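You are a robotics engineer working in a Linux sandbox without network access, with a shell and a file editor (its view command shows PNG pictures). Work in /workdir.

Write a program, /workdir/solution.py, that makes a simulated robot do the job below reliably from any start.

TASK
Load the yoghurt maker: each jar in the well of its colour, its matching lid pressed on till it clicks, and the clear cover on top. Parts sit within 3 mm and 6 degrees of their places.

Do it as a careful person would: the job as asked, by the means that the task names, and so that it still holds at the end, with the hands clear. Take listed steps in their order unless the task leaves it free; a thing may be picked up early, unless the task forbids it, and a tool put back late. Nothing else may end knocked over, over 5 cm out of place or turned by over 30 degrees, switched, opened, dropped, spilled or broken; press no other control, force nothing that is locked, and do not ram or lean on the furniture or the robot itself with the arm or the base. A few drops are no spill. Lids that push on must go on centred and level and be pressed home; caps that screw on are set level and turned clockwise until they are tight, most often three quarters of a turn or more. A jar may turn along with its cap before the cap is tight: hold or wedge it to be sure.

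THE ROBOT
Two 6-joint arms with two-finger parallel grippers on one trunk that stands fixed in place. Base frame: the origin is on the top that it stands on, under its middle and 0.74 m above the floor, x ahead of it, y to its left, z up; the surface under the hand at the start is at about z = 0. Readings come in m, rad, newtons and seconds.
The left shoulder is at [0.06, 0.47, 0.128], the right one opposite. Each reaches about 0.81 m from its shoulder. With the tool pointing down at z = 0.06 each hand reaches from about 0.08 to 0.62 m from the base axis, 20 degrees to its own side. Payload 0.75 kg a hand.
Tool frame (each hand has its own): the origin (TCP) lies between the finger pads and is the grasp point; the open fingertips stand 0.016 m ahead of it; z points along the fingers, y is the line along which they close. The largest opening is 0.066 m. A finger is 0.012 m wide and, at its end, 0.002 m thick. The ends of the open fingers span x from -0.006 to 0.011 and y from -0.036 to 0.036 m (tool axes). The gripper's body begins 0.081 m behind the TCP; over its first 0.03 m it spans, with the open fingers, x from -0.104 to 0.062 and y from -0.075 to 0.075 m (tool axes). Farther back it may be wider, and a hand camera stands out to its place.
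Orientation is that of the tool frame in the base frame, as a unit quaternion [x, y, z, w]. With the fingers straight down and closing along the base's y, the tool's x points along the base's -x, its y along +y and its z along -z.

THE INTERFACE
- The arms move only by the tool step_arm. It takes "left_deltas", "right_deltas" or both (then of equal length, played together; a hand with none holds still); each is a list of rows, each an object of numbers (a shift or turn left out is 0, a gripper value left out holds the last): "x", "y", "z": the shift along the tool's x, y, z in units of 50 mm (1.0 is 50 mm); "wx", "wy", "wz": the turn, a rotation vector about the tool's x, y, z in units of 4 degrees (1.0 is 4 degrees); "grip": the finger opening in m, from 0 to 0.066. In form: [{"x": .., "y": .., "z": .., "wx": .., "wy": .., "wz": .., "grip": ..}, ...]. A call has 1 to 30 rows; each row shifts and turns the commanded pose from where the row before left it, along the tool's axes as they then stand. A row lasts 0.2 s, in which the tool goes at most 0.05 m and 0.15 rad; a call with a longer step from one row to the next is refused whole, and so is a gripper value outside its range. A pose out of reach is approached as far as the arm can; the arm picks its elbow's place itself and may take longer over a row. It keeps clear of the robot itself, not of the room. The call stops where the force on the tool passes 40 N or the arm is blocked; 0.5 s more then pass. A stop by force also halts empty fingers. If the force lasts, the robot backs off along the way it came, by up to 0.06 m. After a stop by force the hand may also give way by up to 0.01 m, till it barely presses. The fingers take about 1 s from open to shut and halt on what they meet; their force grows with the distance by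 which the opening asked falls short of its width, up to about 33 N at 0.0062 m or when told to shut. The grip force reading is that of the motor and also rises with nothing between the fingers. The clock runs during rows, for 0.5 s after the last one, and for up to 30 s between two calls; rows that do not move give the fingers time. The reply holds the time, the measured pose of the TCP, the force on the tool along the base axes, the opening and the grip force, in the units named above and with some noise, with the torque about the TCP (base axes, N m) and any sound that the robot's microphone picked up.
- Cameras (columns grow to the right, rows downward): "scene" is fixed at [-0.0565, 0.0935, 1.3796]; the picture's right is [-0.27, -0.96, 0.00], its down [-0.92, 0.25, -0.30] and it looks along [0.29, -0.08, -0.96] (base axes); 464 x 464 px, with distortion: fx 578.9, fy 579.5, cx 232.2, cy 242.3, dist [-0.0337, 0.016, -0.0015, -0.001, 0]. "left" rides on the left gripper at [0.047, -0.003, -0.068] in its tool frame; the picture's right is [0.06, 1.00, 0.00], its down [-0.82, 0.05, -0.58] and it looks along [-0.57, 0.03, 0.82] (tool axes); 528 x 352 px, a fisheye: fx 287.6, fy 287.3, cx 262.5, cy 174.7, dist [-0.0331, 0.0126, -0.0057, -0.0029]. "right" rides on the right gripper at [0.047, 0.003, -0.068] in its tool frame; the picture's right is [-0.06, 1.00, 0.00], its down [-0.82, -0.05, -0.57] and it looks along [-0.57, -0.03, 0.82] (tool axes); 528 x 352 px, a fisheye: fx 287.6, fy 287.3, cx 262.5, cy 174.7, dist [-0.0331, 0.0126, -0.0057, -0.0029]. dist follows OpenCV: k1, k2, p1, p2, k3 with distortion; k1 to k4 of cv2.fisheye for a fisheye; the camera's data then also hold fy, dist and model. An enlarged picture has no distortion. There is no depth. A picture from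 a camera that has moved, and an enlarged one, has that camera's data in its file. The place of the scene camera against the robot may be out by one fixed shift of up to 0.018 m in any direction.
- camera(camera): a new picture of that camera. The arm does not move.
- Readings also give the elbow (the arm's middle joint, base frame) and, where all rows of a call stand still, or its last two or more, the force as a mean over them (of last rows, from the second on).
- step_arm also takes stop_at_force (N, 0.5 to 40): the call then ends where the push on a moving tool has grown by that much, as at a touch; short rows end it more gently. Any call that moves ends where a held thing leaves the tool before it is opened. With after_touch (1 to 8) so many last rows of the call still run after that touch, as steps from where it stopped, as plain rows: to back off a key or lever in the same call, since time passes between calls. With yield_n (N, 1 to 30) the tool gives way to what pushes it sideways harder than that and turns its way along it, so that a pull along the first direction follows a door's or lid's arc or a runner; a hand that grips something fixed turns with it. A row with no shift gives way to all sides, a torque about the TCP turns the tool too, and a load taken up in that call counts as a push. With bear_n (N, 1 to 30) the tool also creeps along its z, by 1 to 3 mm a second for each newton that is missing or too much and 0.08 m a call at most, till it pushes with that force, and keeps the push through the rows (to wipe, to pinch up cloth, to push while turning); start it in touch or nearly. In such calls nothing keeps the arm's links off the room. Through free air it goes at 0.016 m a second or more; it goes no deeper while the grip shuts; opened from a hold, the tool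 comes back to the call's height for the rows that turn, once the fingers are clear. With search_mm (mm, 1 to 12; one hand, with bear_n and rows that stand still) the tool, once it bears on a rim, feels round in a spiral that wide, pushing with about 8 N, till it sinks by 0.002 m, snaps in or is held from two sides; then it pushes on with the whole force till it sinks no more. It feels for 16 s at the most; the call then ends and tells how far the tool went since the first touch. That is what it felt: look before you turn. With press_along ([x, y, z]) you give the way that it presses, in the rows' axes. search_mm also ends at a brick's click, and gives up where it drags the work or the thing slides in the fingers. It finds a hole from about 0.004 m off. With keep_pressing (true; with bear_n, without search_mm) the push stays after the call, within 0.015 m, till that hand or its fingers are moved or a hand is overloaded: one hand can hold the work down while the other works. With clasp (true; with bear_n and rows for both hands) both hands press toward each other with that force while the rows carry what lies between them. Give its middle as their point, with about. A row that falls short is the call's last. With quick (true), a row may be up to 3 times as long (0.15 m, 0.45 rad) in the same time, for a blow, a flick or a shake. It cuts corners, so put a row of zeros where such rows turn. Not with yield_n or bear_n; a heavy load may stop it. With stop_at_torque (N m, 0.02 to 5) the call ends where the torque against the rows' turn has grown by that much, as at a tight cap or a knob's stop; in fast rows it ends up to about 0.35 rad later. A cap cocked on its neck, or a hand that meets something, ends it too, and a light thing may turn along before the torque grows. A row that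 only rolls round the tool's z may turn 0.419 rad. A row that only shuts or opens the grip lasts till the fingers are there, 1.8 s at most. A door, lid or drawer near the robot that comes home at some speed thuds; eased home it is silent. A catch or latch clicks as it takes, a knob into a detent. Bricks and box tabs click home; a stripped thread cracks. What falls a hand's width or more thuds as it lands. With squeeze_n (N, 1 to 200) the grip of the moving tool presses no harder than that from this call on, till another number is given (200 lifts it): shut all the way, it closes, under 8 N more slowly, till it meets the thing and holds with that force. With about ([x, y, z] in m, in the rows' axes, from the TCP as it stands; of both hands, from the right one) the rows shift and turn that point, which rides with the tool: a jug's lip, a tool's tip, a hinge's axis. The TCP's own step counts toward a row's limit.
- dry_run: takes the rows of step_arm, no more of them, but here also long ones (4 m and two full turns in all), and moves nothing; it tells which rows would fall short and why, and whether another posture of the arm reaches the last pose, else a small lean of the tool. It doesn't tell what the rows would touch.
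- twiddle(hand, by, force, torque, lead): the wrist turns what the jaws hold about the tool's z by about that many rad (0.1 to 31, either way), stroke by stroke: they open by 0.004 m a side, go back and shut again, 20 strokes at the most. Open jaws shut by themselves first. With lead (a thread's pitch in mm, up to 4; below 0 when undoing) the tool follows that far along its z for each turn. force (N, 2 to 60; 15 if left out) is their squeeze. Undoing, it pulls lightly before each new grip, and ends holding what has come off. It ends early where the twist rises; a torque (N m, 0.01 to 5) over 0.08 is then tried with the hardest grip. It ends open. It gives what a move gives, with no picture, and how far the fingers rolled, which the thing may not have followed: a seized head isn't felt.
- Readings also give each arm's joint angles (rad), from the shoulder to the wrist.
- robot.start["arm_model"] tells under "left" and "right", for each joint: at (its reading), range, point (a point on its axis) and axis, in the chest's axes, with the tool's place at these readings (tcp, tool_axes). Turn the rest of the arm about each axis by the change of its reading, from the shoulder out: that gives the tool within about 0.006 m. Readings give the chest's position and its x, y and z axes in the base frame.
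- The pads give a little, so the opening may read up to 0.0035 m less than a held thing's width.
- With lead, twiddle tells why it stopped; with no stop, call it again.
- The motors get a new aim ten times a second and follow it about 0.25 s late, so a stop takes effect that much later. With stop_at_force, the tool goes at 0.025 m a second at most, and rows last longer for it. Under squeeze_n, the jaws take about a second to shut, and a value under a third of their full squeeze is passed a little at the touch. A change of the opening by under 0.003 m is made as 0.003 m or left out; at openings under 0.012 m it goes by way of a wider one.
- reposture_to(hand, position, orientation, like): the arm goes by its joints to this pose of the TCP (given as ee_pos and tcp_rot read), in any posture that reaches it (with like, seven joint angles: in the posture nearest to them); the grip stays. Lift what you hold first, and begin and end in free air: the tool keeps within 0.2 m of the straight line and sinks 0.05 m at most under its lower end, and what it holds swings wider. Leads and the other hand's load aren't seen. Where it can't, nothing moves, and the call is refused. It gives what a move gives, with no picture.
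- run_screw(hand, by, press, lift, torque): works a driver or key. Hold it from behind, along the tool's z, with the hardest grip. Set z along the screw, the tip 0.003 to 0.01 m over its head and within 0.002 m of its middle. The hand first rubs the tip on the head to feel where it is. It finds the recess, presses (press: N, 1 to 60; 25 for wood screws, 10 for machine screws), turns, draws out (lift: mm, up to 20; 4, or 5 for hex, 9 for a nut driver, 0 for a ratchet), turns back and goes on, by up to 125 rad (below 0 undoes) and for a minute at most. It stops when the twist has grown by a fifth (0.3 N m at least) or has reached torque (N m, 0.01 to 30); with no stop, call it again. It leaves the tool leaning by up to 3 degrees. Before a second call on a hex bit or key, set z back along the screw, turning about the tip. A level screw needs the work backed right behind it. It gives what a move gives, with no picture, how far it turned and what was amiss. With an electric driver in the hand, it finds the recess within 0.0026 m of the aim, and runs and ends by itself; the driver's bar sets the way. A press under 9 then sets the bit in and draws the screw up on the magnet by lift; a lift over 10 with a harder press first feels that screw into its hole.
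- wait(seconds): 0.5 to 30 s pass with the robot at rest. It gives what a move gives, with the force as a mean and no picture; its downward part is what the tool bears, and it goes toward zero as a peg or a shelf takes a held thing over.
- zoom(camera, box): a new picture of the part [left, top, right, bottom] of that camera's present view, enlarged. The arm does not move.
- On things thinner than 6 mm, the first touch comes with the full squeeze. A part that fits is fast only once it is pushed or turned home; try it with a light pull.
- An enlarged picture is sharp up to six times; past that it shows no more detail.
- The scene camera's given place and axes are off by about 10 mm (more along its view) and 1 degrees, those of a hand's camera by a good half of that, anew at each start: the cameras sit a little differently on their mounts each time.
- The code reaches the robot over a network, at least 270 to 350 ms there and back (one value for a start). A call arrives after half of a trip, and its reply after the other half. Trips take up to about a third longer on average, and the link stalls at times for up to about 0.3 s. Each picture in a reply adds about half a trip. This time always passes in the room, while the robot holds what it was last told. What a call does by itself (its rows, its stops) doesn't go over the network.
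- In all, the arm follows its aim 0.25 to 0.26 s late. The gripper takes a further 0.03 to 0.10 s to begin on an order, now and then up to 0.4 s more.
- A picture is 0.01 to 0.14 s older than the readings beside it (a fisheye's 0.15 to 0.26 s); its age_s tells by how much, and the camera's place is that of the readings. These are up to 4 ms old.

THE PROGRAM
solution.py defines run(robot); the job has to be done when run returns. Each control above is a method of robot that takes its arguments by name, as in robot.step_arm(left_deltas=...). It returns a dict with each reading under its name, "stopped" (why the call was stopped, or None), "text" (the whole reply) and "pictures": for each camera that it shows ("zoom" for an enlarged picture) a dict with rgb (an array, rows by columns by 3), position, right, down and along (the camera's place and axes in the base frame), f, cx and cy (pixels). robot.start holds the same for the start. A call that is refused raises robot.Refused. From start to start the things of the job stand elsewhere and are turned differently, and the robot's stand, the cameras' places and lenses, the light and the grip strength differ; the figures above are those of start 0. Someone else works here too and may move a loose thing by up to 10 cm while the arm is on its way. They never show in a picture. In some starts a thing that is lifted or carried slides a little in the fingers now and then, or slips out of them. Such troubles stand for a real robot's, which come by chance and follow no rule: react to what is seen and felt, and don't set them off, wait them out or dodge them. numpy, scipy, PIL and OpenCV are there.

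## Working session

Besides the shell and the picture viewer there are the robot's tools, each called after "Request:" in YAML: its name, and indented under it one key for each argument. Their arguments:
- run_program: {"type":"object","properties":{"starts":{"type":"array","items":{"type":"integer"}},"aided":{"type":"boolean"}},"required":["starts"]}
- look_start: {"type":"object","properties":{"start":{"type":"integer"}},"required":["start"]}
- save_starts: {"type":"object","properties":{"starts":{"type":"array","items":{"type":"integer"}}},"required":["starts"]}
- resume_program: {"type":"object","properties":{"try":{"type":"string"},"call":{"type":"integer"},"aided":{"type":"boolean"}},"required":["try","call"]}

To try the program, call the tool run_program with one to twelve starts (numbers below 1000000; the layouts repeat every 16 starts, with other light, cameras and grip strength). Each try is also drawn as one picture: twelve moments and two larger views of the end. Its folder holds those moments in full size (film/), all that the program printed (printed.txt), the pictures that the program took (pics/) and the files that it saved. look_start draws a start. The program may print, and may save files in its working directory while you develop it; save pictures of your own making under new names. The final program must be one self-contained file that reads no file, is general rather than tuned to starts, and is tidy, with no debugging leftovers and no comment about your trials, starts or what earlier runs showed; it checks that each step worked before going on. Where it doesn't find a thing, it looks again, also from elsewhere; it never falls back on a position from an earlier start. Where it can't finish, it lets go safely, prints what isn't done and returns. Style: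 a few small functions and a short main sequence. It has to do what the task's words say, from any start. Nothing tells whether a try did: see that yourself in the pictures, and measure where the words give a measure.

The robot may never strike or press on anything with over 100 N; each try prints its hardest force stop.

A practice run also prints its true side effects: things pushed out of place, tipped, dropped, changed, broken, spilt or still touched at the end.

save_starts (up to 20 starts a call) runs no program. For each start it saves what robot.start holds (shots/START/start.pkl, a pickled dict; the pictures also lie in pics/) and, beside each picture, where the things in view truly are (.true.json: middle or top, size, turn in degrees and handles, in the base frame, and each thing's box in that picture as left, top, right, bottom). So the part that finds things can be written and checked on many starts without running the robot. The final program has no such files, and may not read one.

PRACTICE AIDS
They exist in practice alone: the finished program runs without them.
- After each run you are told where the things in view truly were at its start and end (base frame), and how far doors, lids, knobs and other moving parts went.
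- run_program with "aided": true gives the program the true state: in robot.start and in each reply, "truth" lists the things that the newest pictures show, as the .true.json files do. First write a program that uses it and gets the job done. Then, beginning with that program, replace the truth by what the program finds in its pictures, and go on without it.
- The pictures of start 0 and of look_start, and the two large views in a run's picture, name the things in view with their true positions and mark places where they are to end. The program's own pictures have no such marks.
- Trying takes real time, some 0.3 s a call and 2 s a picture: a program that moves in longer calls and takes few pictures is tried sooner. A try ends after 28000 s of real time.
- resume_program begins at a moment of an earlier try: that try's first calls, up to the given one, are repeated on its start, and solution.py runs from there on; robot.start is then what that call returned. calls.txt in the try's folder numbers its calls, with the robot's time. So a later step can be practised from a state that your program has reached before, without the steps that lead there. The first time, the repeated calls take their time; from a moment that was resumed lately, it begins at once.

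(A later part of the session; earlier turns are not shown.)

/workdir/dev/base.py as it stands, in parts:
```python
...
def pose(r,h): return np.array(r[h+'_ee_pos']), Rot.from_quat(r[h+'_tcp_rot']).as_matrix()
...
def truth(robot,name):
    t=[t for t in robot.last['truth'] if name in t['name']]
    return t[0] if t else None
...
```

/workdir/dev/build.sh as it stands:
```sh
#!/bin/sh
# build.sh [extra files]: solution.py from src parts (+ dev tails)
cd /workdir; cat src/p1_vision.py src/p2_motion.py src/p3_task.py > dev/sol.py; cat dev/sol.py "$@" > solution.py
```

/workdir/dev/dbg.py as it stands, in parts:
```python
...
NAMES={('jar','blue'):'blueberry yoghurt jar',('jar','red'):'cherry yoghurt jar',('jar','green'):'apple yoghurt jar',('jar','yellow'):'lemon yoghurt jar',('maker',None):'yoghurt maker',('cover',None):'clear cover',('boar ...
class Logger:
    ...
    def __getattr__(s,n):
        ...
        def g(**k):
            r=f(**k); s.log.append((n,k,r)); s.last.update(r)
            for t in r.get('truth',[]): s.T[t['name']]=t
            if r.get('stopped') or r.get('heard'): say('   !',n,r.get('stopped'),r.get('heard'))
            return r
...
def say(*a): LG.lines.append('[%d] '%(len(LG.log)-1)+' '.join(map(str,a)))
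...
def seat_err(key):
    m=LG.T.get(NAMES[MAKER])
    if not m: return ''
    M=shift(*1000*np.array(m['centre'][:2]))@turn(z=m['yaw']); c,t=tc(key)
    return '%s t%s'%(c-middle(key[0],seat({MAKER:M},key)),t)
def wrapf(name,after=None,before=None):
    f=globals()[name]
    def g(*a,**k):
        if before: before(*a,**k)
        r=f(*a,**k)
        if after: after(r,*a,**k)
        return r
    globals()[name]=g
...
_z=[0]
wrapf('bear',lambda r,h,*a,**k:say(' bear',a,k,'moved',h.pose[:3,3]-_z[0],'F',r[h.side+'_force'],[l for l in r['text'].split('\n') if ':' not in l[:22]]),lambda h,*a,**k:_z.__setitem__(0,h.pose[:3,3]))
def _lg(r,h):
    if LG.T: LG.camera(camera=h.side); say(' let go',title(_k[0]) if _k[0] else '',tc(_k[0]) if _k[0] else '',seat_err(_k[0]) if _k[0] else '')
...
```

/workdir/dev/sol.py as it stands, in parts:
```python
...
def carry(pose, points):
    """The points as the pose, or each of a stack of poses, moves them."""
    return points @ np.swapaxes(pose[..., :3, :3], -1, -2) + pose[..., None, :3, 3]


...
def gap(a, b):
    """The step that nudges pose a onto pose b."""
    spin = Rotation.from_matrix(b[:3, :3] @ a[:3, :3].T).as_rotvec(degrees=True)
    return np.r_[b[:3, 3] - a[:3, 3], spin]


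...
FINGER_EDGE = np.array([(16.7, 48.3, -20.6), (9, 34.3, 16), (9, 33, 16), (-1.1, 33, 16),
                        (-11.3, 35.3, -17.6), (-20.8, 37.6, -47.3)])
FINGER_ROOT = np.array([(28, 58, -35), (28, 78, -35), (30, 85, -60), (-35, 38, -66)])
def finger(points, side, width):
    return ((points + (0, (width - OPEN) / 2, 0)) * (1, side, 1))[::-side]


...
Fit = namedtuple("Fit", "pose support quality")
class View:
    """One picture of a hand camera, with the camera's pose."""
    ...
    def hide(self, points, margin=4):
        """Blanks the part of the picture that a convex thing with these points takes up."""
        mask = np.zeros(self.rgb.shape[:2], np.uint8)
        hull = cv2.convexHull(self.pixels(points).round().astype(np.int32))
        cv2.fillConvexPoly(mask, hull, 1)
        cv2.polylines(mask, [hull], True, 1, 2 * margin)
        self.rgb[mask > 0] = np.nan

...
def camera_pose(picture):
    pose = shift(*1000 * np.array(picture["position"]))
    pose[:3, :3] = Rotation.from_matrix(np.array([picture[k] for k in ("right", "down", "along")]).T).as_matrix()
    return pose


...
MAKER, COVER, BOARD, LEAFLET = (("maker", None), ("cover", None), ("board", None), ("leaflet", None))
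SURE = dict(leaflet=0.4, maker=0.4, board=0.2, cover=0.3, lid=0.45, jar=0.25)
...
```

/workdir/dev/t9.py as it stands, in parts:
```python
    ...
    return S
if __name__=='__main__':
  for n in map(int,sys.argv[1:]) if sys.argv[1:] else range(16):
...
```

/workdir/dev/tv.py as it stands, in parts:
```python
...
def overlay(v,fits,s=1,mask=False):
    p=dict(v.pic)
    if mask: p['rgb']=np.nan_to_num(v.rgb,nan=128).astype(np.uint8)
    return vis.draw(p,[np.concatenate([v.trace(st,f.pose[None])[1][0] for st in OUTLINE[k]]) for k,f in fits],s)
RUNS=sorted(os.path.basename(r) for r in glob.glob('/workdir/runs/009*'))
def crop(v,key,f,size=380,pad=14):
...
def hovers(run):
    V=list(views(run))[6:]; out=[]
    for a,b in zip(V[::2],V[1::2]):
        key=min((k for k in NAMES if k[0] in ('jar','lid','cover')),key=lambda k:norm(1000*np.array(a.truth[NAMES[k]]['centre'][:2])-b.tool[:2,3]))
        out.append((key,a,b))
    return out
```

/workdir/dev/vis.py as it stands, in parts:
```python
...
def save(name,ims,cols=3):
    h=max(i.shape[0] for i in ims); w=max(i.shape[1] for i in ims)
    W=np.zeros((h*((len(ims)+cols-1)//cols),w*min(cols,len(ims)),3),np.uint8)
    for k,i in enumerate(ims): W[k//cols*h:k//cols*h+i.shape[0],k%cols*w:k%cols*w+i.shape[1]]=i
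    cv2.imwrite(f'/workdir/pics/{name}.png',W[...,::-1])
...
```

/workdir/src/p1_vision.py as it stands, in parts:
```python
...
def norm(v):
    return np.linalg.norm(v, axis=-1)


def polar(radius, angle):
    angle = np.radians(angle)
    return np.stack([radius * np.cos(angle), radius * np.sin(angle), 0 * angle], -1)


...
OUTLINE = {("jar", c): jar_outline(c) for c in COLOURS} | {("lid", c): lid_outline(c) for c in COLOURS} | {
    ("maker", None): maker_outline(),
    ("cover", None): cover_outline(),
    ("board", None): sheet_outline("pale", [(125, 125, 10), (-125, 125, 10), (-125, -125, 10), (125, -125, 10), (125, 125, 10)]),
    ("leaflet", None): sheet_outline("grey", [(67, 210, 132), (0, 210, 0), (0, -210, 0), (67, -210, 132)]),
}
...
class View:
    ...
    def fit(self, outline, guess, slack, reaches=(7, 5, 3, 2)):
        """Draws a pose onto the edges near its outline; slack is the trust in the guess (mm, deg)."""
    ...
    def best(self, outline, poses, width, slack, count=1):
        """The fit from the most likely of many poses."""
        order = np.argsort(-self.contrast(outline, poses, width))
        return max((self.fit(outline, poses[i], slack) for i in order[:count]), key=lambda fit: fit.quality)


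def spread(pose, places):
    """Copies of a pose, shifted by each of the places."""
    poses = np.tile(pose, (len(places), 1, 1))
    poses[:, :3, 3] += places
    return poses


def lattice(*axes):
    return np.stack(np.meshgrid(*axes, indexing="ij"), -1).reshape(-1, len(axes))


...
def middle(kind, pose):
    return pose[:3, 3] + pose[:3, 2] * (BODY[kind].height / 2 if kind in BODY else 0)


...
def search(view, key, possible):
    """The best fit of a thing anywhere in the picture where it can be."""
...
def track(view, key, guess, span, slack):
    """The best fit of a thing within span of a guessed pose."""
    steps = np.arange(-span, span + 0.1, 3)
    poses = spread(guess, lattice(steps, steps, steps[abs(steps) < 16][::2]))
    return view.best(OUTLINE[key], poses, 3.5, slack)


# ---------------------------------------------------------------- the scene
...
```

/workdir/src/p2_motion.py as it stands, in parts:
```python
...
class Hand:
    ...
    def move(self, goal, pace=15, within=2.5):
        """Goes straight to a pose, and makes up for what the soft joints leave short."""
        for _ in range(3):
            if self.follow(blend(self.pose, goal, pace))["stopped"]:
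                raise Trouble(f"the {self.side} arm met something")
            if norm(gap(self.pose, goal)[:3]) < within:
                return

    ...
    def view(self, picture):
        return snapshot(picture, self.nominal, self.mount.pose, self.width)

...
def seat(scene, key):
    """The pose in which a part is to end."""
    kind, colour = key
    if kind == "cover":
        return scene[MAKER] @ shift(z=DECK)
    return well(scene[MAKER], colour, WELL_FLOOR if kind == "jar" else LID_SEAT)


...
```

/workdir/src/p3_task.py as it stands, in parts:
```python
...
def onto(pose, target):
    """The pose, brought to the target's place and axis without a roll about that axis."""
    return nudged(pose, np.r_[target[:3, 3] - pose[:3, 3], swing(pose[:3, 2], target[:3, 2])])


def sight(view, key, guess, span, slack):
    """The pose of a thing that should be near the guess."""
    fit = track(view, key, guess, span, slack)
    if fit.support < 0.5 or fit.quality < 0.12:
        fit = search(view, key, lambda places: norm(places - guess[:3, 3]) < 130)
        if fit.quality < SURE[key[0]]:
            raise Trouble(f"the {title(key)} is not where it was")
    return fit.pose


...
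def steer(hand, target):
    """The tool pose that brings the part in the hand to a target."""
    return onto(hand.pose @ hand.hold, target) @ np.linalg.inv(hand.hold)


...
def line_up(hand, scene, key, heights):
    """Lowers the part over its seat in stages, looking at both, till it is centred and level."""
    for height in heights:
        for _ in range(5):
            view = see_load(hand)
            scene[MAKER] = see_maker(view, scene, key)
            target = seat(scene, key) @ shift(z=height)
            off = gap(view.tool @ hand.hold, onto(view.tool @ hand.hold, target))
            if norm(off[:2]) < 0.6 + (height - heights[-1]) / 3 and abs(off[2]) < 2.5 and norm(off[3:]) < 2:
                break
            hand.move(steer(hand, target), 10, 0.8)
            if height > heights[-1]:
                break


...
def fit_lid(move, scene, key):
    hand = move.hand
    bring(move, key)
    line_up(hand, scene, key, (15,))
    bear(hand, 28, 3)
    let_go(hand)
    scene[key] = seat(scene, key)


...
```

```bash
cd /workdir && cat dev/tv.py dev/vis.py; ls runs/010_start6 runs/010_start6/pics | tail -30
```

```text
import sys,glob,os,pickle,time; sys.path.insert(0,'/workdir/dev'); sys.path.insert(0,'/workdir/src')
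from sol import *
import vis
np.set_printoptions(precision=1,suppress=True,linewidth=170)
NAMES={('jar','blue'):'blueberry yoghurt jar',('jar','red'):'cherry yoghurt jar',('jar','green'):'apple yoghurt jar',('jar','yellow'):'lemon yoghurt jar',('maker',None):'yoghurt maker',('cover',None):'clear cover',('board',None):'yoghurt board',('leaflet',None):'yoghurt leaflet'}|{('lid',c):c+' jar lid' for c in COLOURS}
def calib(log):
    out={}
    for side in ('left','right'):
        P=[x for x in vis.pics(log,side) if x[1][side+'_grip_width']>.0655][:3]
        if not P: continue
        nom=np.linalg.inv(tool_pose(P[0][1],side))@camera_pose(P[0][0])
        out[side]=(nom,max((measure_mount(p,nom,66) for p,r,k in P),key=lambda f:f.support).pose)
    return out
def views(run):
    log=vis.load(run); C=calib(log); T={t['name']:t for t in log[0][2].get('truth',[])}
    for p,r,k in vis.pics(log):
        T={**T,**{t['name']:t for t in r.get('truth',[])}}
        if k.get('camera') not in C or p.get('model')!='fisheye': continue
        side=k['camera']; v=snapshot(p,*C[side],r[side+'_grip_width']*1000); v.pic=p; v.side=side; v.truth=T; v.r=r
        yield v
def centre(key,pose):
    if key[0] in BODY: return middle(key[0],pose)
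    return carry(pose,np.array([[0,0,5.]] if key[0]=='board' else [[96.5,0,133]]))[0]
def overlay(v,fits,s=1,mask=False):
    p=dict(v.pic)
    if mask: p['rgb']=np.nan_to_num(v.rgb,nan=128).astype(np.uint8)
    return vis.draw(p,[np.concatenate([v.trace(st,f.pose[None])[1][0] for st in OUTLINE[k]]) for k,f in fits],s)
RUNS=sorted(os.path.basename(r) for r in glob.glob('/workdir/runs/009*'))
def crop(v,key,f,size=380,pad=14):
    uv=np.concatenate([v.trace(st,f.pose[None])[1][0] for st in OUTLINE[key]]); uv=uv[np.isfinite(uv[:,0])]
    c=(uv.max(0)+uv.min(0))/2; h=(uv.max(0)-uv.min(0)).max()/2+pad; s=size/(2*h)
    im=cv2.warpAffine(v.pic['rgb'],np.array([[s,0,-s*(c[0]-h)],[0,s,-s*(c[1]-h)]]),(size,size),flags=cv2.INTER_CUBIC)
    im=(255*(im/max(150,np.percentile(im,98))).clip(0,1)**.8).astype(np.uint8)
    P=lambda q:tuple(int(round(x)) for x in (q-c+h)*s)
    for q in uv: cv2.circle(im,P(q),1,(255,0,255),-1)
    v.fit(OUTLINE[key],f.pose,(.01,.01),(2,)); pts,tg,good,m=v.debug
    for q in tg[good]: cv2.circle(im,P(q),1,(0,255,255),-1)
    cv2.putText(im,'%d/%d t%d'%(f.support*100,f.quality*100,lean(f.pose)),(3,14),0,.5,(255,255,255),1)
    return im
def hovers(run):
    V=list(views(run))[6:]; out=[]
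    for a,b in zip(V[::2],V[1::2]):
        key=min((k for k in NAMES if k[0] in ('jar','lid','cover')),key=lambda k:norm(1000*np.array(a.truth[NAMES[k]]['centre'][:2])-b.tool[:2,3]))
        out.append((key,a,b))
    return out
import numpy as np, cv2, pickle
from scipy.spatial.transform import Rotation as Rot
from scipy.ndimage import map_coordinates
from scipy.optimize import least_squares
def camR(p): 
    u,_,v=np.linalg.svd(np.array([p['right'],p['down'],p['along']]).T); return u@v
def proj(p,X):
    """X in camera frame"""
    x,y,z=X[...,0],X[...,1],np.maximum(X[...,2],1e-4)
    x,y=x/z,y/z; r2=x*x+y*y
    m=p.get('model'); d=p.get('dist')
    if m=='fisheye':
        r=np.sqrt(r2)+1e-12; t=np.arctan(r); s=t*(1+d[0]*t**2+d[1]*t**4+d[2]*t**6+d[3]*t**8)/r; x,y=x*s,y*s
    elif m=='radial':
        s=1+d[0]*r2+d[1]*r2**2+d[4]*r2**3
        x,y=x*s+2*d[2]*x*y+d[3]*(r2+2*x*x),y*s+d[2]*(r2+2*y*y)+2*d[3]*x*y
    return np.stack([p['f']*x+p['cx'],p.get('fy',p['f'])*y+p['cy']],-1)
def wproj(p,X): return proj(p,(X-p['position'])@camR(p))
def circ(c,r,n=90):
    a=np.linspace(0,2*np.pi,n,endpoint=False)
    d=np.stack([np.cos(a),np.sin(a),0*a],1)
    return np.array(c)+r*d, np.stack([-np.sin(a),np.cos(a),0*a],1), d
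def sample(img,uv):
    return cv2.remap(img,uv[...,0].astype(np.float32),uv[...,1].astype(np.float32),cv2.INTER_LINEAR,borderMode=cv2.BORDER_CONSTANT,borderValue=(np.nan,)*4)
def load(run): return pickle.load(open(f'/workdir/runs/{run}/log.pkl','rb'))
def pics(log,cam=None):
    out=[]; last=dict(log[0][2])
    for n,k,r in log[1:]:
        last={**last,**r}
        for c,p in r.get('pictures',{}).items():
            if cam is None or c==cam: out.append((p,last,k))
    return out
def draw(p,uvs,s=2,cols=((255,0,255),(0,255,255),(0,255,0),(255,128,0))):
    im=cv2.resize(p['rgb'],None,fx=s,fy=s,interpolation=cv2.INTER_CUBIC)
    for i,uv in enumerate(uvs):
        for u,v in uv:
            if np.isfinite(u) and abs(u)<5000 and abs(v)<5000: cv2.circle(im,(int(round((u+.5)*s-.5)),int(round((v+.5)*s-.5))),1,cols[i%len(cols)],-1)
    return im
def save(name,ims,cols=3):
    h=max(i.shape[0] for i in ims); w=max(i.shape[1] for i in ims)
    W=np.zeros((h*((len(ims)+cols-1)//cols),w*min(cols,len(ims)),3),np.uint8)
    for k,i in enumerate(ims): W[k//cols*h:k//cols*h+i.shape[0],k%cols*w:k%cols*w+i.shape[1]]=i
    cv2.imwrite(f'/workdir/pics/{name}.png',W[...,::-1])
def chroma(rgb):
    f=rgb.astype('f4')+8
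    return f/f.sum(2,keepdims=True)
def rt(v): 
    return Rot.from_rotvec(v[3:6]).as_matrix(), np.array(v[:3])
def sat(rgb):
    f=rgb.astype('f4'); return ((f.max(2)-f.min(2))/(f.max(2)+10)).astype('f4')
def edges(p,img,X,T,N,reach,sign):
    """X,T(angent),N(outward) in camera frame; returns uv target, normal, strength"""
    uv=proj(p,X); t=proj(p,X+T*1e-4)-uv; t/=np.linalg.norm(t,axis=1,keepdims=True)
    n=np.stack([t[:,1],-t[:,0]],1); n*=np.sign(((proj(p,X+N*1e-4)-uv)*n).sum(1))[:,None]
    s=np.arange(-reach-2,reach+2.01,.25)
    prof=sample(img,uv[:,None]+n[:,None]*s[None,:,None])
    g=(prof[:,8:]-prof[:,:-8])*sign; s=s[4:-4]
    g=np.nan_to_num(g,nan=-1)
    k=g.argmax(1); i=np.arange(len(k))
    # centroid around the peak
    w=np.clip(g-.6*g[i,k][:,None],0,None)*(abs(np.arange(len(s))[None]-k[:,None])<8)
    off=(w*s).sum(1)/(w.sum(1)+1e-9)
    return uv+n*off[:,None],n,g[i,k]*np.isfinite(prof).all(1)
def unproj(p,uv):
    uv=np.array(uv,float); x=(uv[...,0]-p['cx'])/p['f']; y=(uv[...,1]-p['cy'])/p.get('fy',p['f'])
    if p.get('model')=='fisheye':
        d=p['dist']; rd=np.hypot(x,y)+1e-12; t=rd.copy()
        for _ in range(8): t=rd/(1+d[0]*t**2+d[1]*t**4+d[2]*t**6+d[3]*t**8)
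        x,y=x*np.tan(t)/rd,y*np.tan(t)/rd
    v=np.stack([x,y,np.ones_like(x)],-1); return v/np.linalg.norm(v,axis=-1,keepdims=True)
def mount(p,r,h):
    Rt=Rot.from_quat(r[h+'_tcp_rot']).as_matrix(); return Rt.T@camR(p), Rt.T@(p['position']-r[h+'_ee_pos'])
068_left.json
068_left.png
073_left.json
073_left.png
081_left.json
081_left.png
086_left.json
086_left.png
090_left.json
090_left.png
094_left.json
094_left.png
096_left.json
096_left.png
104_left.json
104_left.png
108_left.json
108_left.png
112_left.json
112_left.png
116_left.json
116_left.png
118_left.json
118_left.png
123_left.json
123_left.png
134_left.json
134_left.png
139_left.json
139_left.png
```

```bash
cd /workdir && cat > dev/rv.py <<'E'
"""rebuild views + fits of a run from notes.pkl: usage rv.py RUN idx... """
import sys; sys.path.insert(0,'/workdir/dev')
from tv import *
def load(run):
    log=vis.load(run); notes=pickle.load(open(f'/workdir/runs/{run}/notes.pkl','rb')); return log,notes
def view_at(log,notes,i):
    ns=[n for n in notes if n[0]==i and n[1]!='scene']
    name,k,r=log[i]; side=k['camera']; p=r['pictures'][side]
    w=[x[2][side+'_grip_width'] for x in log[:i] if side+'_grip_width' in x[2]][-1]*1000
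    if ns: eye,tool=ns[0][4],ns[0][5]
    else:
        sc=[n for n in notes if n[1]=='scene'][0]; nom,m=sc[3][side=='right']; tool=camera_pose(p)@np.linalg.inv(nom); eye=tool@m[0]
    v=View(p,eye); v.tool=tool; v.pic=p; v.side=side
    for s in (-1,1): v.hide(carry(tool,finger(np.r_[FINGER_EDGE,FINGER_ROOT],s,w)),2)
    return v,[(n[2],Fit(*n[3])) for n in ns if n[3][0] is not None]
if __name__=='__main__':
    run=sys.argv[1]; log,notes=load(run); ims=[]
    s=2 if len(sys.argv)<=4 else 1
    for i in map(int,sys.argv[2:]):
        v,fits=view_at(log,notes,i); im=overlay(v,fits,s); cv2.putText(im,str(i),(3,14),0,.5,(255,255,255),1); ims.append(im)
    vis.save('rv',ims,1 if s==2 else 3)
E
python dev/rv.py 010_start6 115
```

```text
(no output)
```

View /workdir/pics/rv.png

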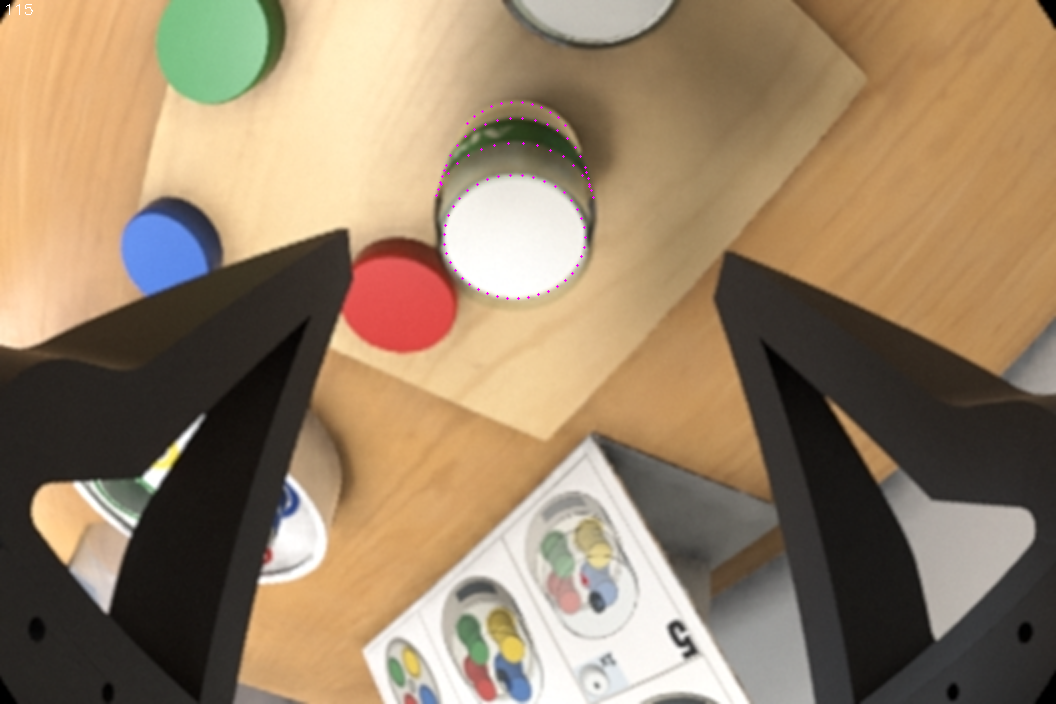

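```bash
cd /workdir && python dev/rv.py 010_start6 42 48 52 56 60 85 89 92 102
```

```text
(no output)
```

View /workdir/pics/rv.png

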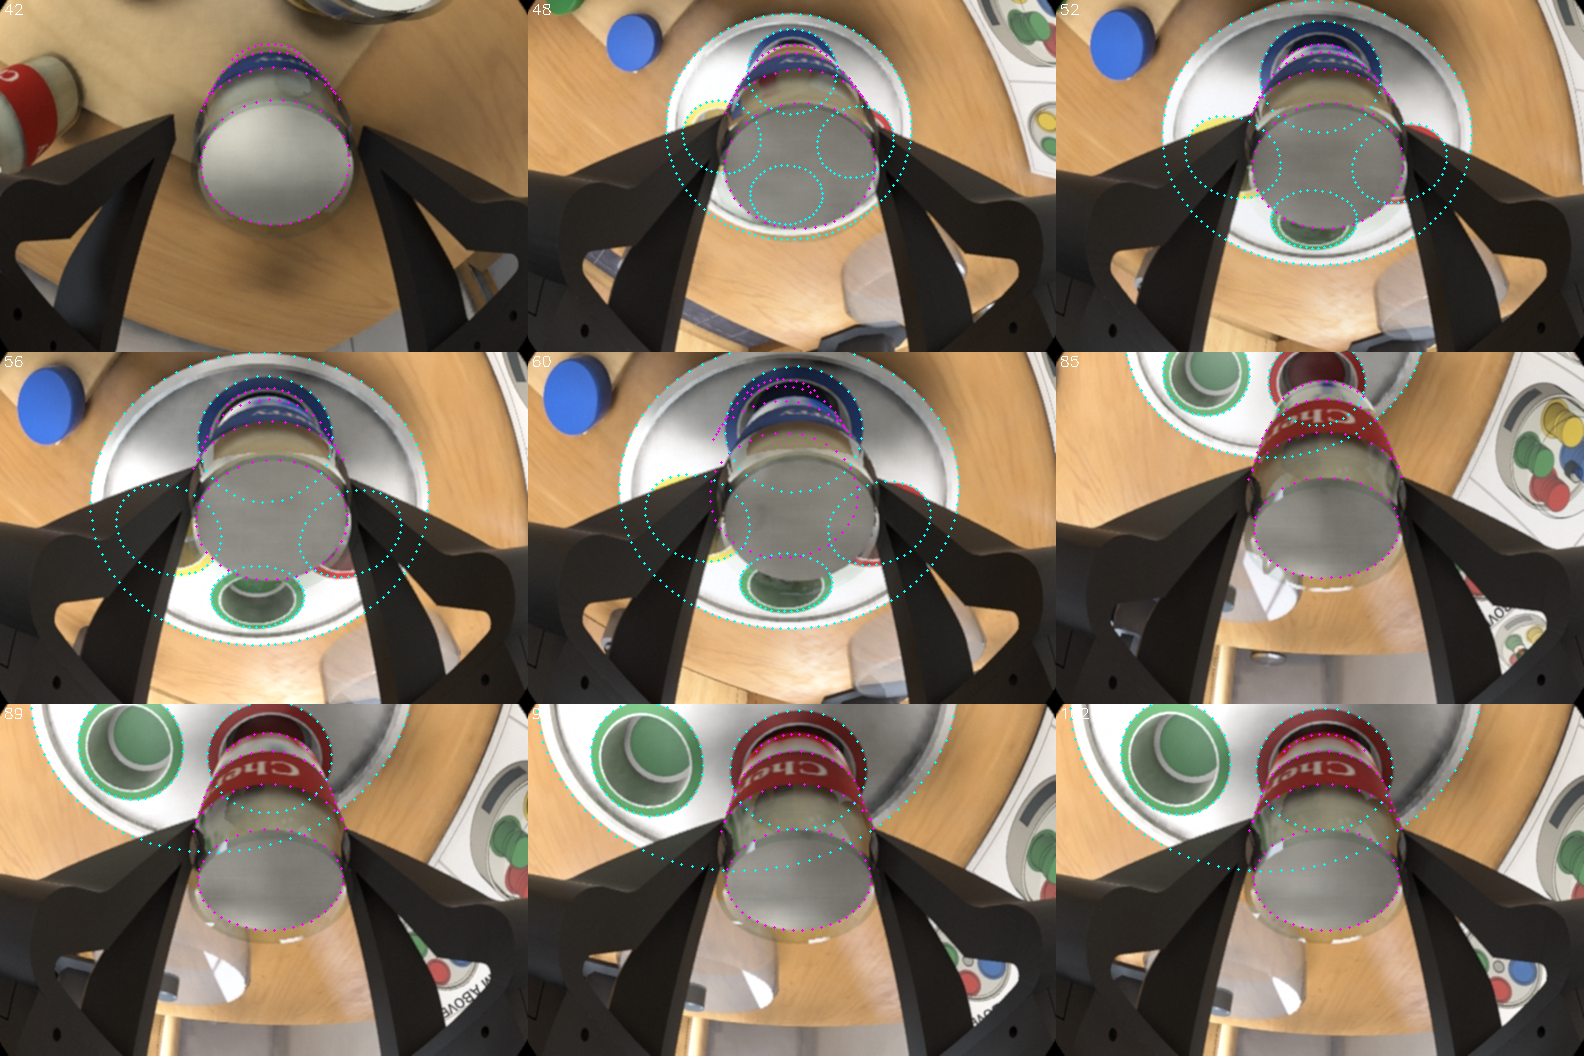

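```bash
cd /workdir && python - <<'E'
import re
s=open('src/p1_vision.py').read()
s=s.replace('''    poses = spread(guess, lattice(steps, steps, steps[abs(steps) < 16][::2]))
    return view.best(OUTLINE[key], poses, 3.5, slack)
''','''    poses = spread(guess, lattice(steps, steps, steps[abs(steps) < 16][::2]))
    stayed, moved = view.fit(OUTLINE[key], guess, slack, (4, 3, 2, 2)), view.best(OUTLINE[key], poses, 3.5, slack, 2)
    return stayed if stayed.support > moved.support - 0.06 else moved
''')
open('src/p1_vision.py','w').write(s)
E
dev/build.sh dev/dbg.py; cat > dev/t10.py <<'E'
import sys; sys.path.insert(0,'/workdir/dev')
from tv import *
from multiprocessing import Pool
def job(run):
    out=[]; rng=np.random.default_rng(0)
    for key,a,b in hovers(run):
        for v in (a,b):
            c=1000*np.array(v.truth[NAMES[key]]['centre'])
            f=search(v,key,lambda p:norm(p-c)<60)
            if f.pose is None: continue
            g=f.pose.copy(); g[:3,3]+=rng.normal(0,5,3); t=track(v,key,g,30,(15,15))
            out.append((key[0],1,t.support,t.quality,norm(middle(key[0],t.pose)-middle(key[0],f.pose))))
            for _ in range(2):
                g=f.pose.copy(); g[:3,3]+=polar(rng.uniform(45,100),rng.uniform(0,360)); t=track(v,key,g,30,(15,15))
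                out.append((key[0],0,t.support,t.quality,norm(middle(key[0],t.pose)-middle(key[0],f.pose))))
    return out
R=sum(Pool(os.cpu_count()).map(job,RUNS),[])
np.set_printoptions(precision=2)
for kind in ('jar','lid','cover'):
    A=np.array([r[1:] for r in R if r[0]==kind])
    good=A[:,3]<6; print(kind,'n',len(A),'true-guess misses',((A[:,0]==1)&~good).sum())
    for nm,m in (('good',good),('bad',~good)):
        print('  ',nm,m.sum(),'support',np.percentile(A[m,1],[0,2,10,50,90,98,100]),'quality',np.percentile(A[m,2],[0,2,10,50,90,98,100]))
E
nproc; time python dev/t10.py 2>&1 | tail -12
```

```text
2
jar n 246 true-guess misses 10
   good 73 support [0.15 0.5  0.54 0.66 0.77 0.84 0.85] quality [0.01 0.04 0.11 0.26 0.53 0.6  0.62]
   bad 173 support [0.   0.   0.01 0.17 0.4  0.51 0.66] quality [0.   0.   0.   0.   0.03 0.05 0.19]
lid n 288 true-guess misses 0
   good 107 support [0.76 0.81 0.84 0.9  0.95 0.95 0.95] quality [0.31 0.39 0.52 0.7  0.83 0.88 0.9 ]
   bad 181 support [0.   0.   0.   0.22 0.56 0.86 0.93] quality [0.   0.   0.   0.   0.01 0.27 0.4 ]
cover n 63 true-guess misses 0
   good 29 support [0.51 0.55 0.75 0.89 0.93 0.94 0.94] quality [0.19 0.31 0.47 0.69 0.74 0.75 0.77]
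   bad 34 support [0.03 0.04 0.08 0.16 0.4  0.59 0.72] quality [0.   0.   0.   0.01 0.14 0.24 0.35]
real	0m39.944s
user	1m16.588s
sys	0m1.422s
```

```bash
cd /workdir && cat > dev/t10.py <<'E'
import sys; sys.path.insert(0,'/workdir/dev')
from tv import *
from multiprocessing import Pool
def job(run):
    out=[]; rng=np.random.default_rng(0)
    for key,a,b in hovers(run):
        if key[0]!='jar': continue
        for v in (a,b):
            c=1000*np.array(v.truth[NAMES[key]]['centre'])
            f=search(v,key,lambda p:norm(p-c)<60)
            if f.pose is None: continue
            g=f.pose.copy(); g[:3,3]+=rng.normal(0,5,3); t=track(v,key,g,30,(15,15))
            d=norm(middle(key[0],t.pose)-middle(key[0],f.pose))
            if d>3 or t.support<.5: out+=[crop(v,key,f,250),crop(v,key,t,250)]
    return out
R=sum(Pool(os.cpu_count()).map(job,RUNS),[])
vis.save('x',R[:30],6)
E
python dev/t10.py
```

```text
(no output)
```

View /workdir/pics/x.png

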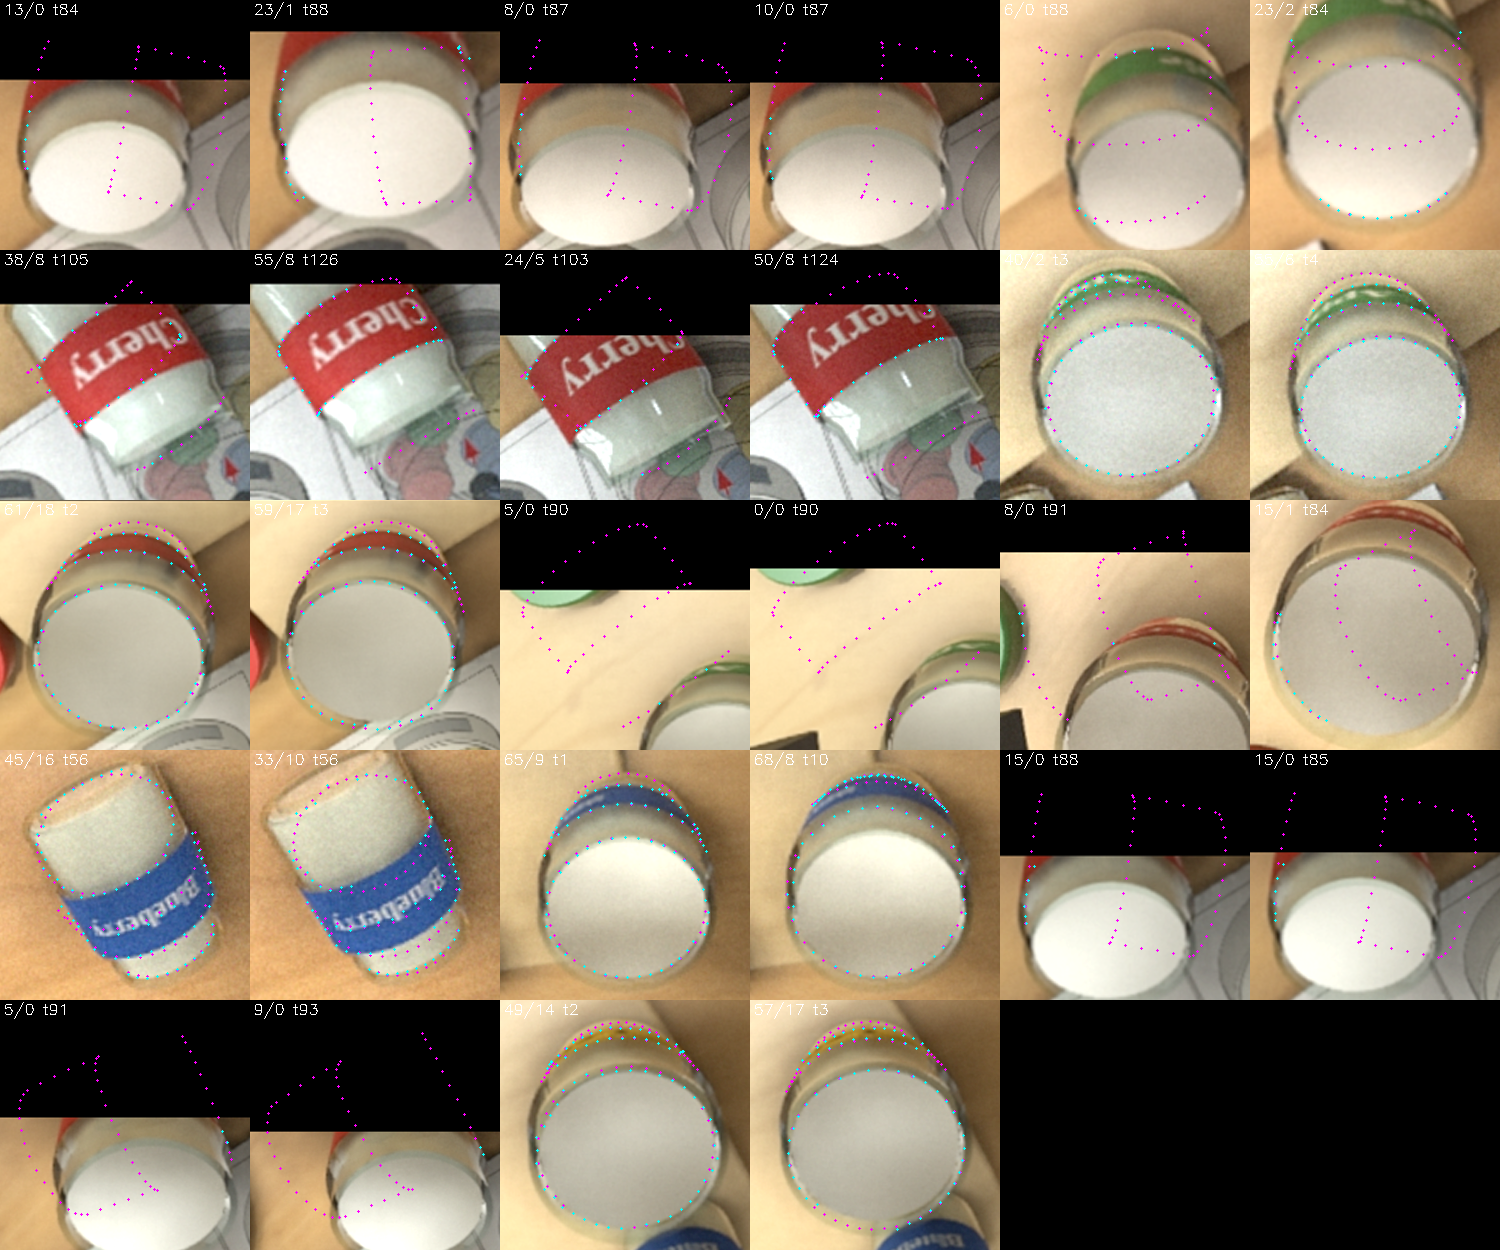

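```bash
cd /workdir && python - <<'E'
s=open('src/p3_task.py').read()
s=s.replace('''    if fit.support < 0.5 or fit.quality < 0.12:''','''    if fit.support < 0.45 or fit.quality < SURE[key[0]] ** 2 / 2:''')
s=s.replace('''            if norm(off[:2]) < 0.6 + (height - heights[-1]) / 3 and abs(off[2]) < 2.5 and norm(off[3:]) < 2:
                break
            hand.move(steer(hand, target), 10, 0.8)''','''            if norm(off[:2]) < 1.5 + (height - heights[-1]) / 3 and abs(off[2]) < 3.5 and norm(off[3:]) < 2:
                break
            hand.move(steer(hand, target), 10, 1.2)''')
s=s.replace("line_up(hand, scene, key, (15,))","line_up(hand, scene, key, (30, 15))")
open('src/p3_task.py','w').write(s)
s=open('dev/dbg.py').read()
s=s.replace('''_z=[0]''','''_v=[None]
wrapf('see_load',lambda v,h:_v.__setitem__(0,(v,h)))
def _sm(r,view,scene,key):
    v,h=_v[0]
    if v is view: say('   off est',-gap(view.tool@h.hold,onto(view.tool@h.hold,seat({MAKER:r},key))),'true',seat_err(key))
wrapf('see_maker',_sm)
_z=[0]''')
s=s.replace("[l for l in r['text'].split('\\n') if ':' not in l[:22]]","[l for l in r['text'].split('\\n') if 'first touch' in l]")
s=s.replace("r.get('stopped'),r.get('heard'))","str(r.get('stopped'))[:110],r.get('heard'))")
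open('dev/dbg.py','w').write(s)
E
dev/build.sh dev/dbg.py
```

```text
(no output)
```

Request:
run_program:
  starts: [6,2,21]
  aided: true

```text
start 6: the program ran to its end; ended at 377 s after 252 calls; force stops 1, the hardest at 41 N; side effects: yog left is still touched; picture: runs/011_start6/film.png
truly, at the start (base frame, m): yoghurt maker middle [0.286, 0.021, 0.025], turned -90.0 degrees; cherry yoghurt jar middle [0.468, 0.27, 0.046], turned 130.0 degrees; blueberry yoghurt jar middle [0.411, 0.382, 0.046], turned 87.0 degrees; lemon yoghurt jar middle [0.344, 0.367, 0.046], turned -90.0 degrees; apple yoghurt jar middle [0.369, 0.29, 0.046], turned 75.0 degrees; clear cover middle [0.254, -0.258, 0.041], turned -102.0 degrees; red jar lid middle [0.357, 0.212, 0.018], turned 107.0 degrees; blue jar lid middle [0.247, 0.178, 0.018], turned -101.0 degrees; yellow jar lid middle [0.261, 0.367, 0.018], turned 90.0 degrees; green jar lid middle [0.24, 0.284, 0.018], turned -46.0 degrees; yoghurt board middle [0.344, 0.284, 0.005], turned -90.0 degrees; light switch rocker middle [0.735, 0.5, 0.353], turned to -7.0 degrees (shut -7.0, open 7.0)
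truly, at the end (base frame, m): yoghurt maker middle [0.287, 0.024, 0.025], turned -92.0 degrees; cherry yoghurt jar middle [0.325, -0.018, 0.05], turned 57.0 degrees; blueberry yoghurt jar middle [0.328, 0.061, 0.05], turned -82.0 degrees; lemon yoghurt jar middle [0.248, 0.064, 0.05], turned -127.0 degrees; apple yoghurt jar middle [0.247, -0.015, 0.05], turned 130.0 degrees; clear cover middle [0.254, -0.258, 0.041], turned -102.0 degrees; red jar lid middle [0.326, -0.024, 0.089], turned 45.0 degrees; blue jar lid middle [0.328, 0.061, 0.084], turned -131.0 degrees; yellow jar lid middle [0.261, 0.367, 0.018], turned 90.0 degrees; green jar lid middle [0.24, 0.284, 0.018], turned -46.0 degrees; yoghurt board middle [0.344, 0.284, 0.005], turned -90.0 degrees
truly, parts that move: light switch rocker turns from -7 (shut) to 7 (open) degrees: -7 at the start, -7 to -7 on the way, -7 at the end
   r=f(*a,**k)
  File "solution.py", line 769, in take
    hand.move(pose @ grip @ shift(z=-back), 12, 2)
    ~~~~~~~~~^^^^^^^^^^^^^^^^^^^^^^^^^^^^^^^^^^^^^
  File "solution.py", line 553, in move
    raise Trouble(f"the {self.side} arm met something")
<run_path>.Trouble: the left arm met something

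start 2: the program ran to its end; ended at 562 s after 397 calls; force stops 1, the hardest at 40 N; side effects: yog left is still touched; picture: runs/011_start2/film.png
truly, at the start (base frame, m): yoghurt maker middle [0.187, -0.111, 0.025], turned -9.0 degrees; cherry yoghurt jar middle [0.217, 0.079, 0.046], turned 150.0 degrees; blueberry yoghurt jar middle [0.337, 0.366, 0.025], turned -5.0 degrees; lemon yoghurt jar middle [0.222, 0.301, 0.046], turned 89.0 degrees; apple yoghurt jar middle [0.322, 0.076, 0.046], turned 139.0 degrees; clear cover middle [0.249, -0.382, 0.041], turned 165.0 degrees; red jar lid middle [0.239, 0.19, 0.018], turned -129.0 degrees; blue jar lid middle [0.118, 0.106, 0.018], turned 65.0 degrees; yellow jar lid middle [0.119, 0.302, 0.015], turned -154.0 degrees; green jar lid middle [0.154, 0.188, 0.018], turned 89.0 degrees; light switch rocker middle [0.635, 0.4, 0.353], turned to -7.0 degrees (shut -7.0, open 7.0); yoghurt board middle [0.237, 0.186, 0.005], turned -91.0 degrees; yoghurt leaflet middle [0.51, -0.138, 0.133], turned -88.0 degrees
truly, at the end (base frame, m): yoghurt maker middle [0.187, -0.111, 0.025], turned -9.0 degrees; cherry yoghurt jar middle [0.233, -0.078, 0.05], turned -122.0 degrees; blueberry yoghurt jar middle [0.153, -0.065, 0.05], turned 131.0 degrees; lemon yoghurt jar middle [0.155, -0.156, 0.078], turned -17.0 degrees; apple yoghurt jar middle [0.222, -0.156, 0.05], turned 112.0 degrees; clear cover middle [0.249, -0.382, 0.041], turned 165.0 degrees; red jar lid middle [0.233, -0.078, 0.084], turned 171.0 degrees; blue jar lid middle [0.153, -0.065, 0.084], turned 88.0 degrees; yellow jar lid middle [0.119, 0.302, 0.015], turned -154.0 degrees; green jar lid middle [0.154, 0.187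, 0.018], turned 89.0 degrees; yoghurt board middle [0.237, 0.186, 0.005], turned -91.0 degrees; yoghurt leaflet middle [0.51, -0.138, 0.133], turned -88.0 degrees
truly, parts that move: light switch rocker turns from -7 (shut) to 7 (open) degrees: -7 at the start, -7 to -7 on the way, -7 at the end
solution.py", line 886, in install
    if take(move, scene, key):
       ~~~~^^^^^^^^^^^^^^^^^^
  File "solution.py", line 929, in g
    r=f(*a,**k)
  File "solution.py", line 780, in take
    raise Trouble(f"the {title(key)} is not in the grip")
<run_path>.Trouble: the green lid is not in the grip

start 21: the program ran to its end; ended at 149 s after 101 calls; force stops 0; side effects: none; picture: runs/011_start21/film.png
truly, at the start (base frame, m): yoghurt maker middle [0.292, -0.085, 0.025], turned -93.0 degrees; cherry yoghurt jar middle [0.503, 0.055, 0.04], turned 71.0 degrees; blueberry yoghurt jar middle [0.433, 0.299, 0.046], turned -144.0 degrees; lemon yoghurt jar middle [0.345, 0.258, 0.046], turned -90.0 degrees; apple yoghurt jar middle [0.443, 0.143, 0.046], turned -96.0 degrees; clear cover middle [0.348, -0.413, 0.041], turned 41.0 degrees; red jar lid middle [0.341, 0.192, 0.018], turned 88.0 degrees; blue jar lid middle [0.243, 0.087, 0.018], turned 31.0 degrees; yellow jar lid middle [0.259, 0.286, 0.018], turned -10.0 degrees; green jar lid middle [0.269, 0.167, 0.018], turned -103.0 degrees; yoghurt board middle [0.345, 0.175, 0.005], turned -90.0 degrees; yoghurt leaflet middle [0.616, -0.085, 0.133], turned -90.0 degrees
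truly, at the end (base frame, m): yoghurt maker middle [0.292, -0.085, 0.025], turned -93.0 degrees; cherry yoghurt jar middle [0.088, 0.144, 0.025], turned 136.0 degrees; blueberry yoghurt jar middle [0.334, -0.049, 0.05], turned -114.0 degrees; lemon yoghurt jar middle [0.345, 0.258, 0.046], turned -90.0 degrees; apple yoghurt jar middle [0.443, 0.143, 0.046], turned -96.0 degrees; clear cover middle [0.348, -0.413, 0.041], turned 41.0 degrees; red jar lid middle [0.341, 0.192, 0.018], turned 88.0 degrees; blue jar lid middle [0.243, 0.087, 0.018], turned 31.0 degrees; yellow jar lid middle [0.259, 0.286, 0.018], turned -10.0 degrees; green jar lid middle [0.269, 0.167, 0.018], turned -103.0 degrees; yoghurt board middle [0.345, 0.175, 0.005], turned -90.0 degrees
truly, parts that move: light switch rocker turns from -7 (shut) to 7 (open) degrees: -7 at the start, -7 to -7 on the way, -7 at the end
n take
    last, pose = pose, onto(pose, sight(view, key, pose, 9, (5, 1.5)))
                                  ~~~~~^^^^^^^^^^^^^^^^^^^^^^^^^^^^^^
  File "solution.py", line 752, in sight
    raise Trouble(f"the {title(key)} is not where it was")
<run_path>.Trouble: the red jar is not where it was
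```

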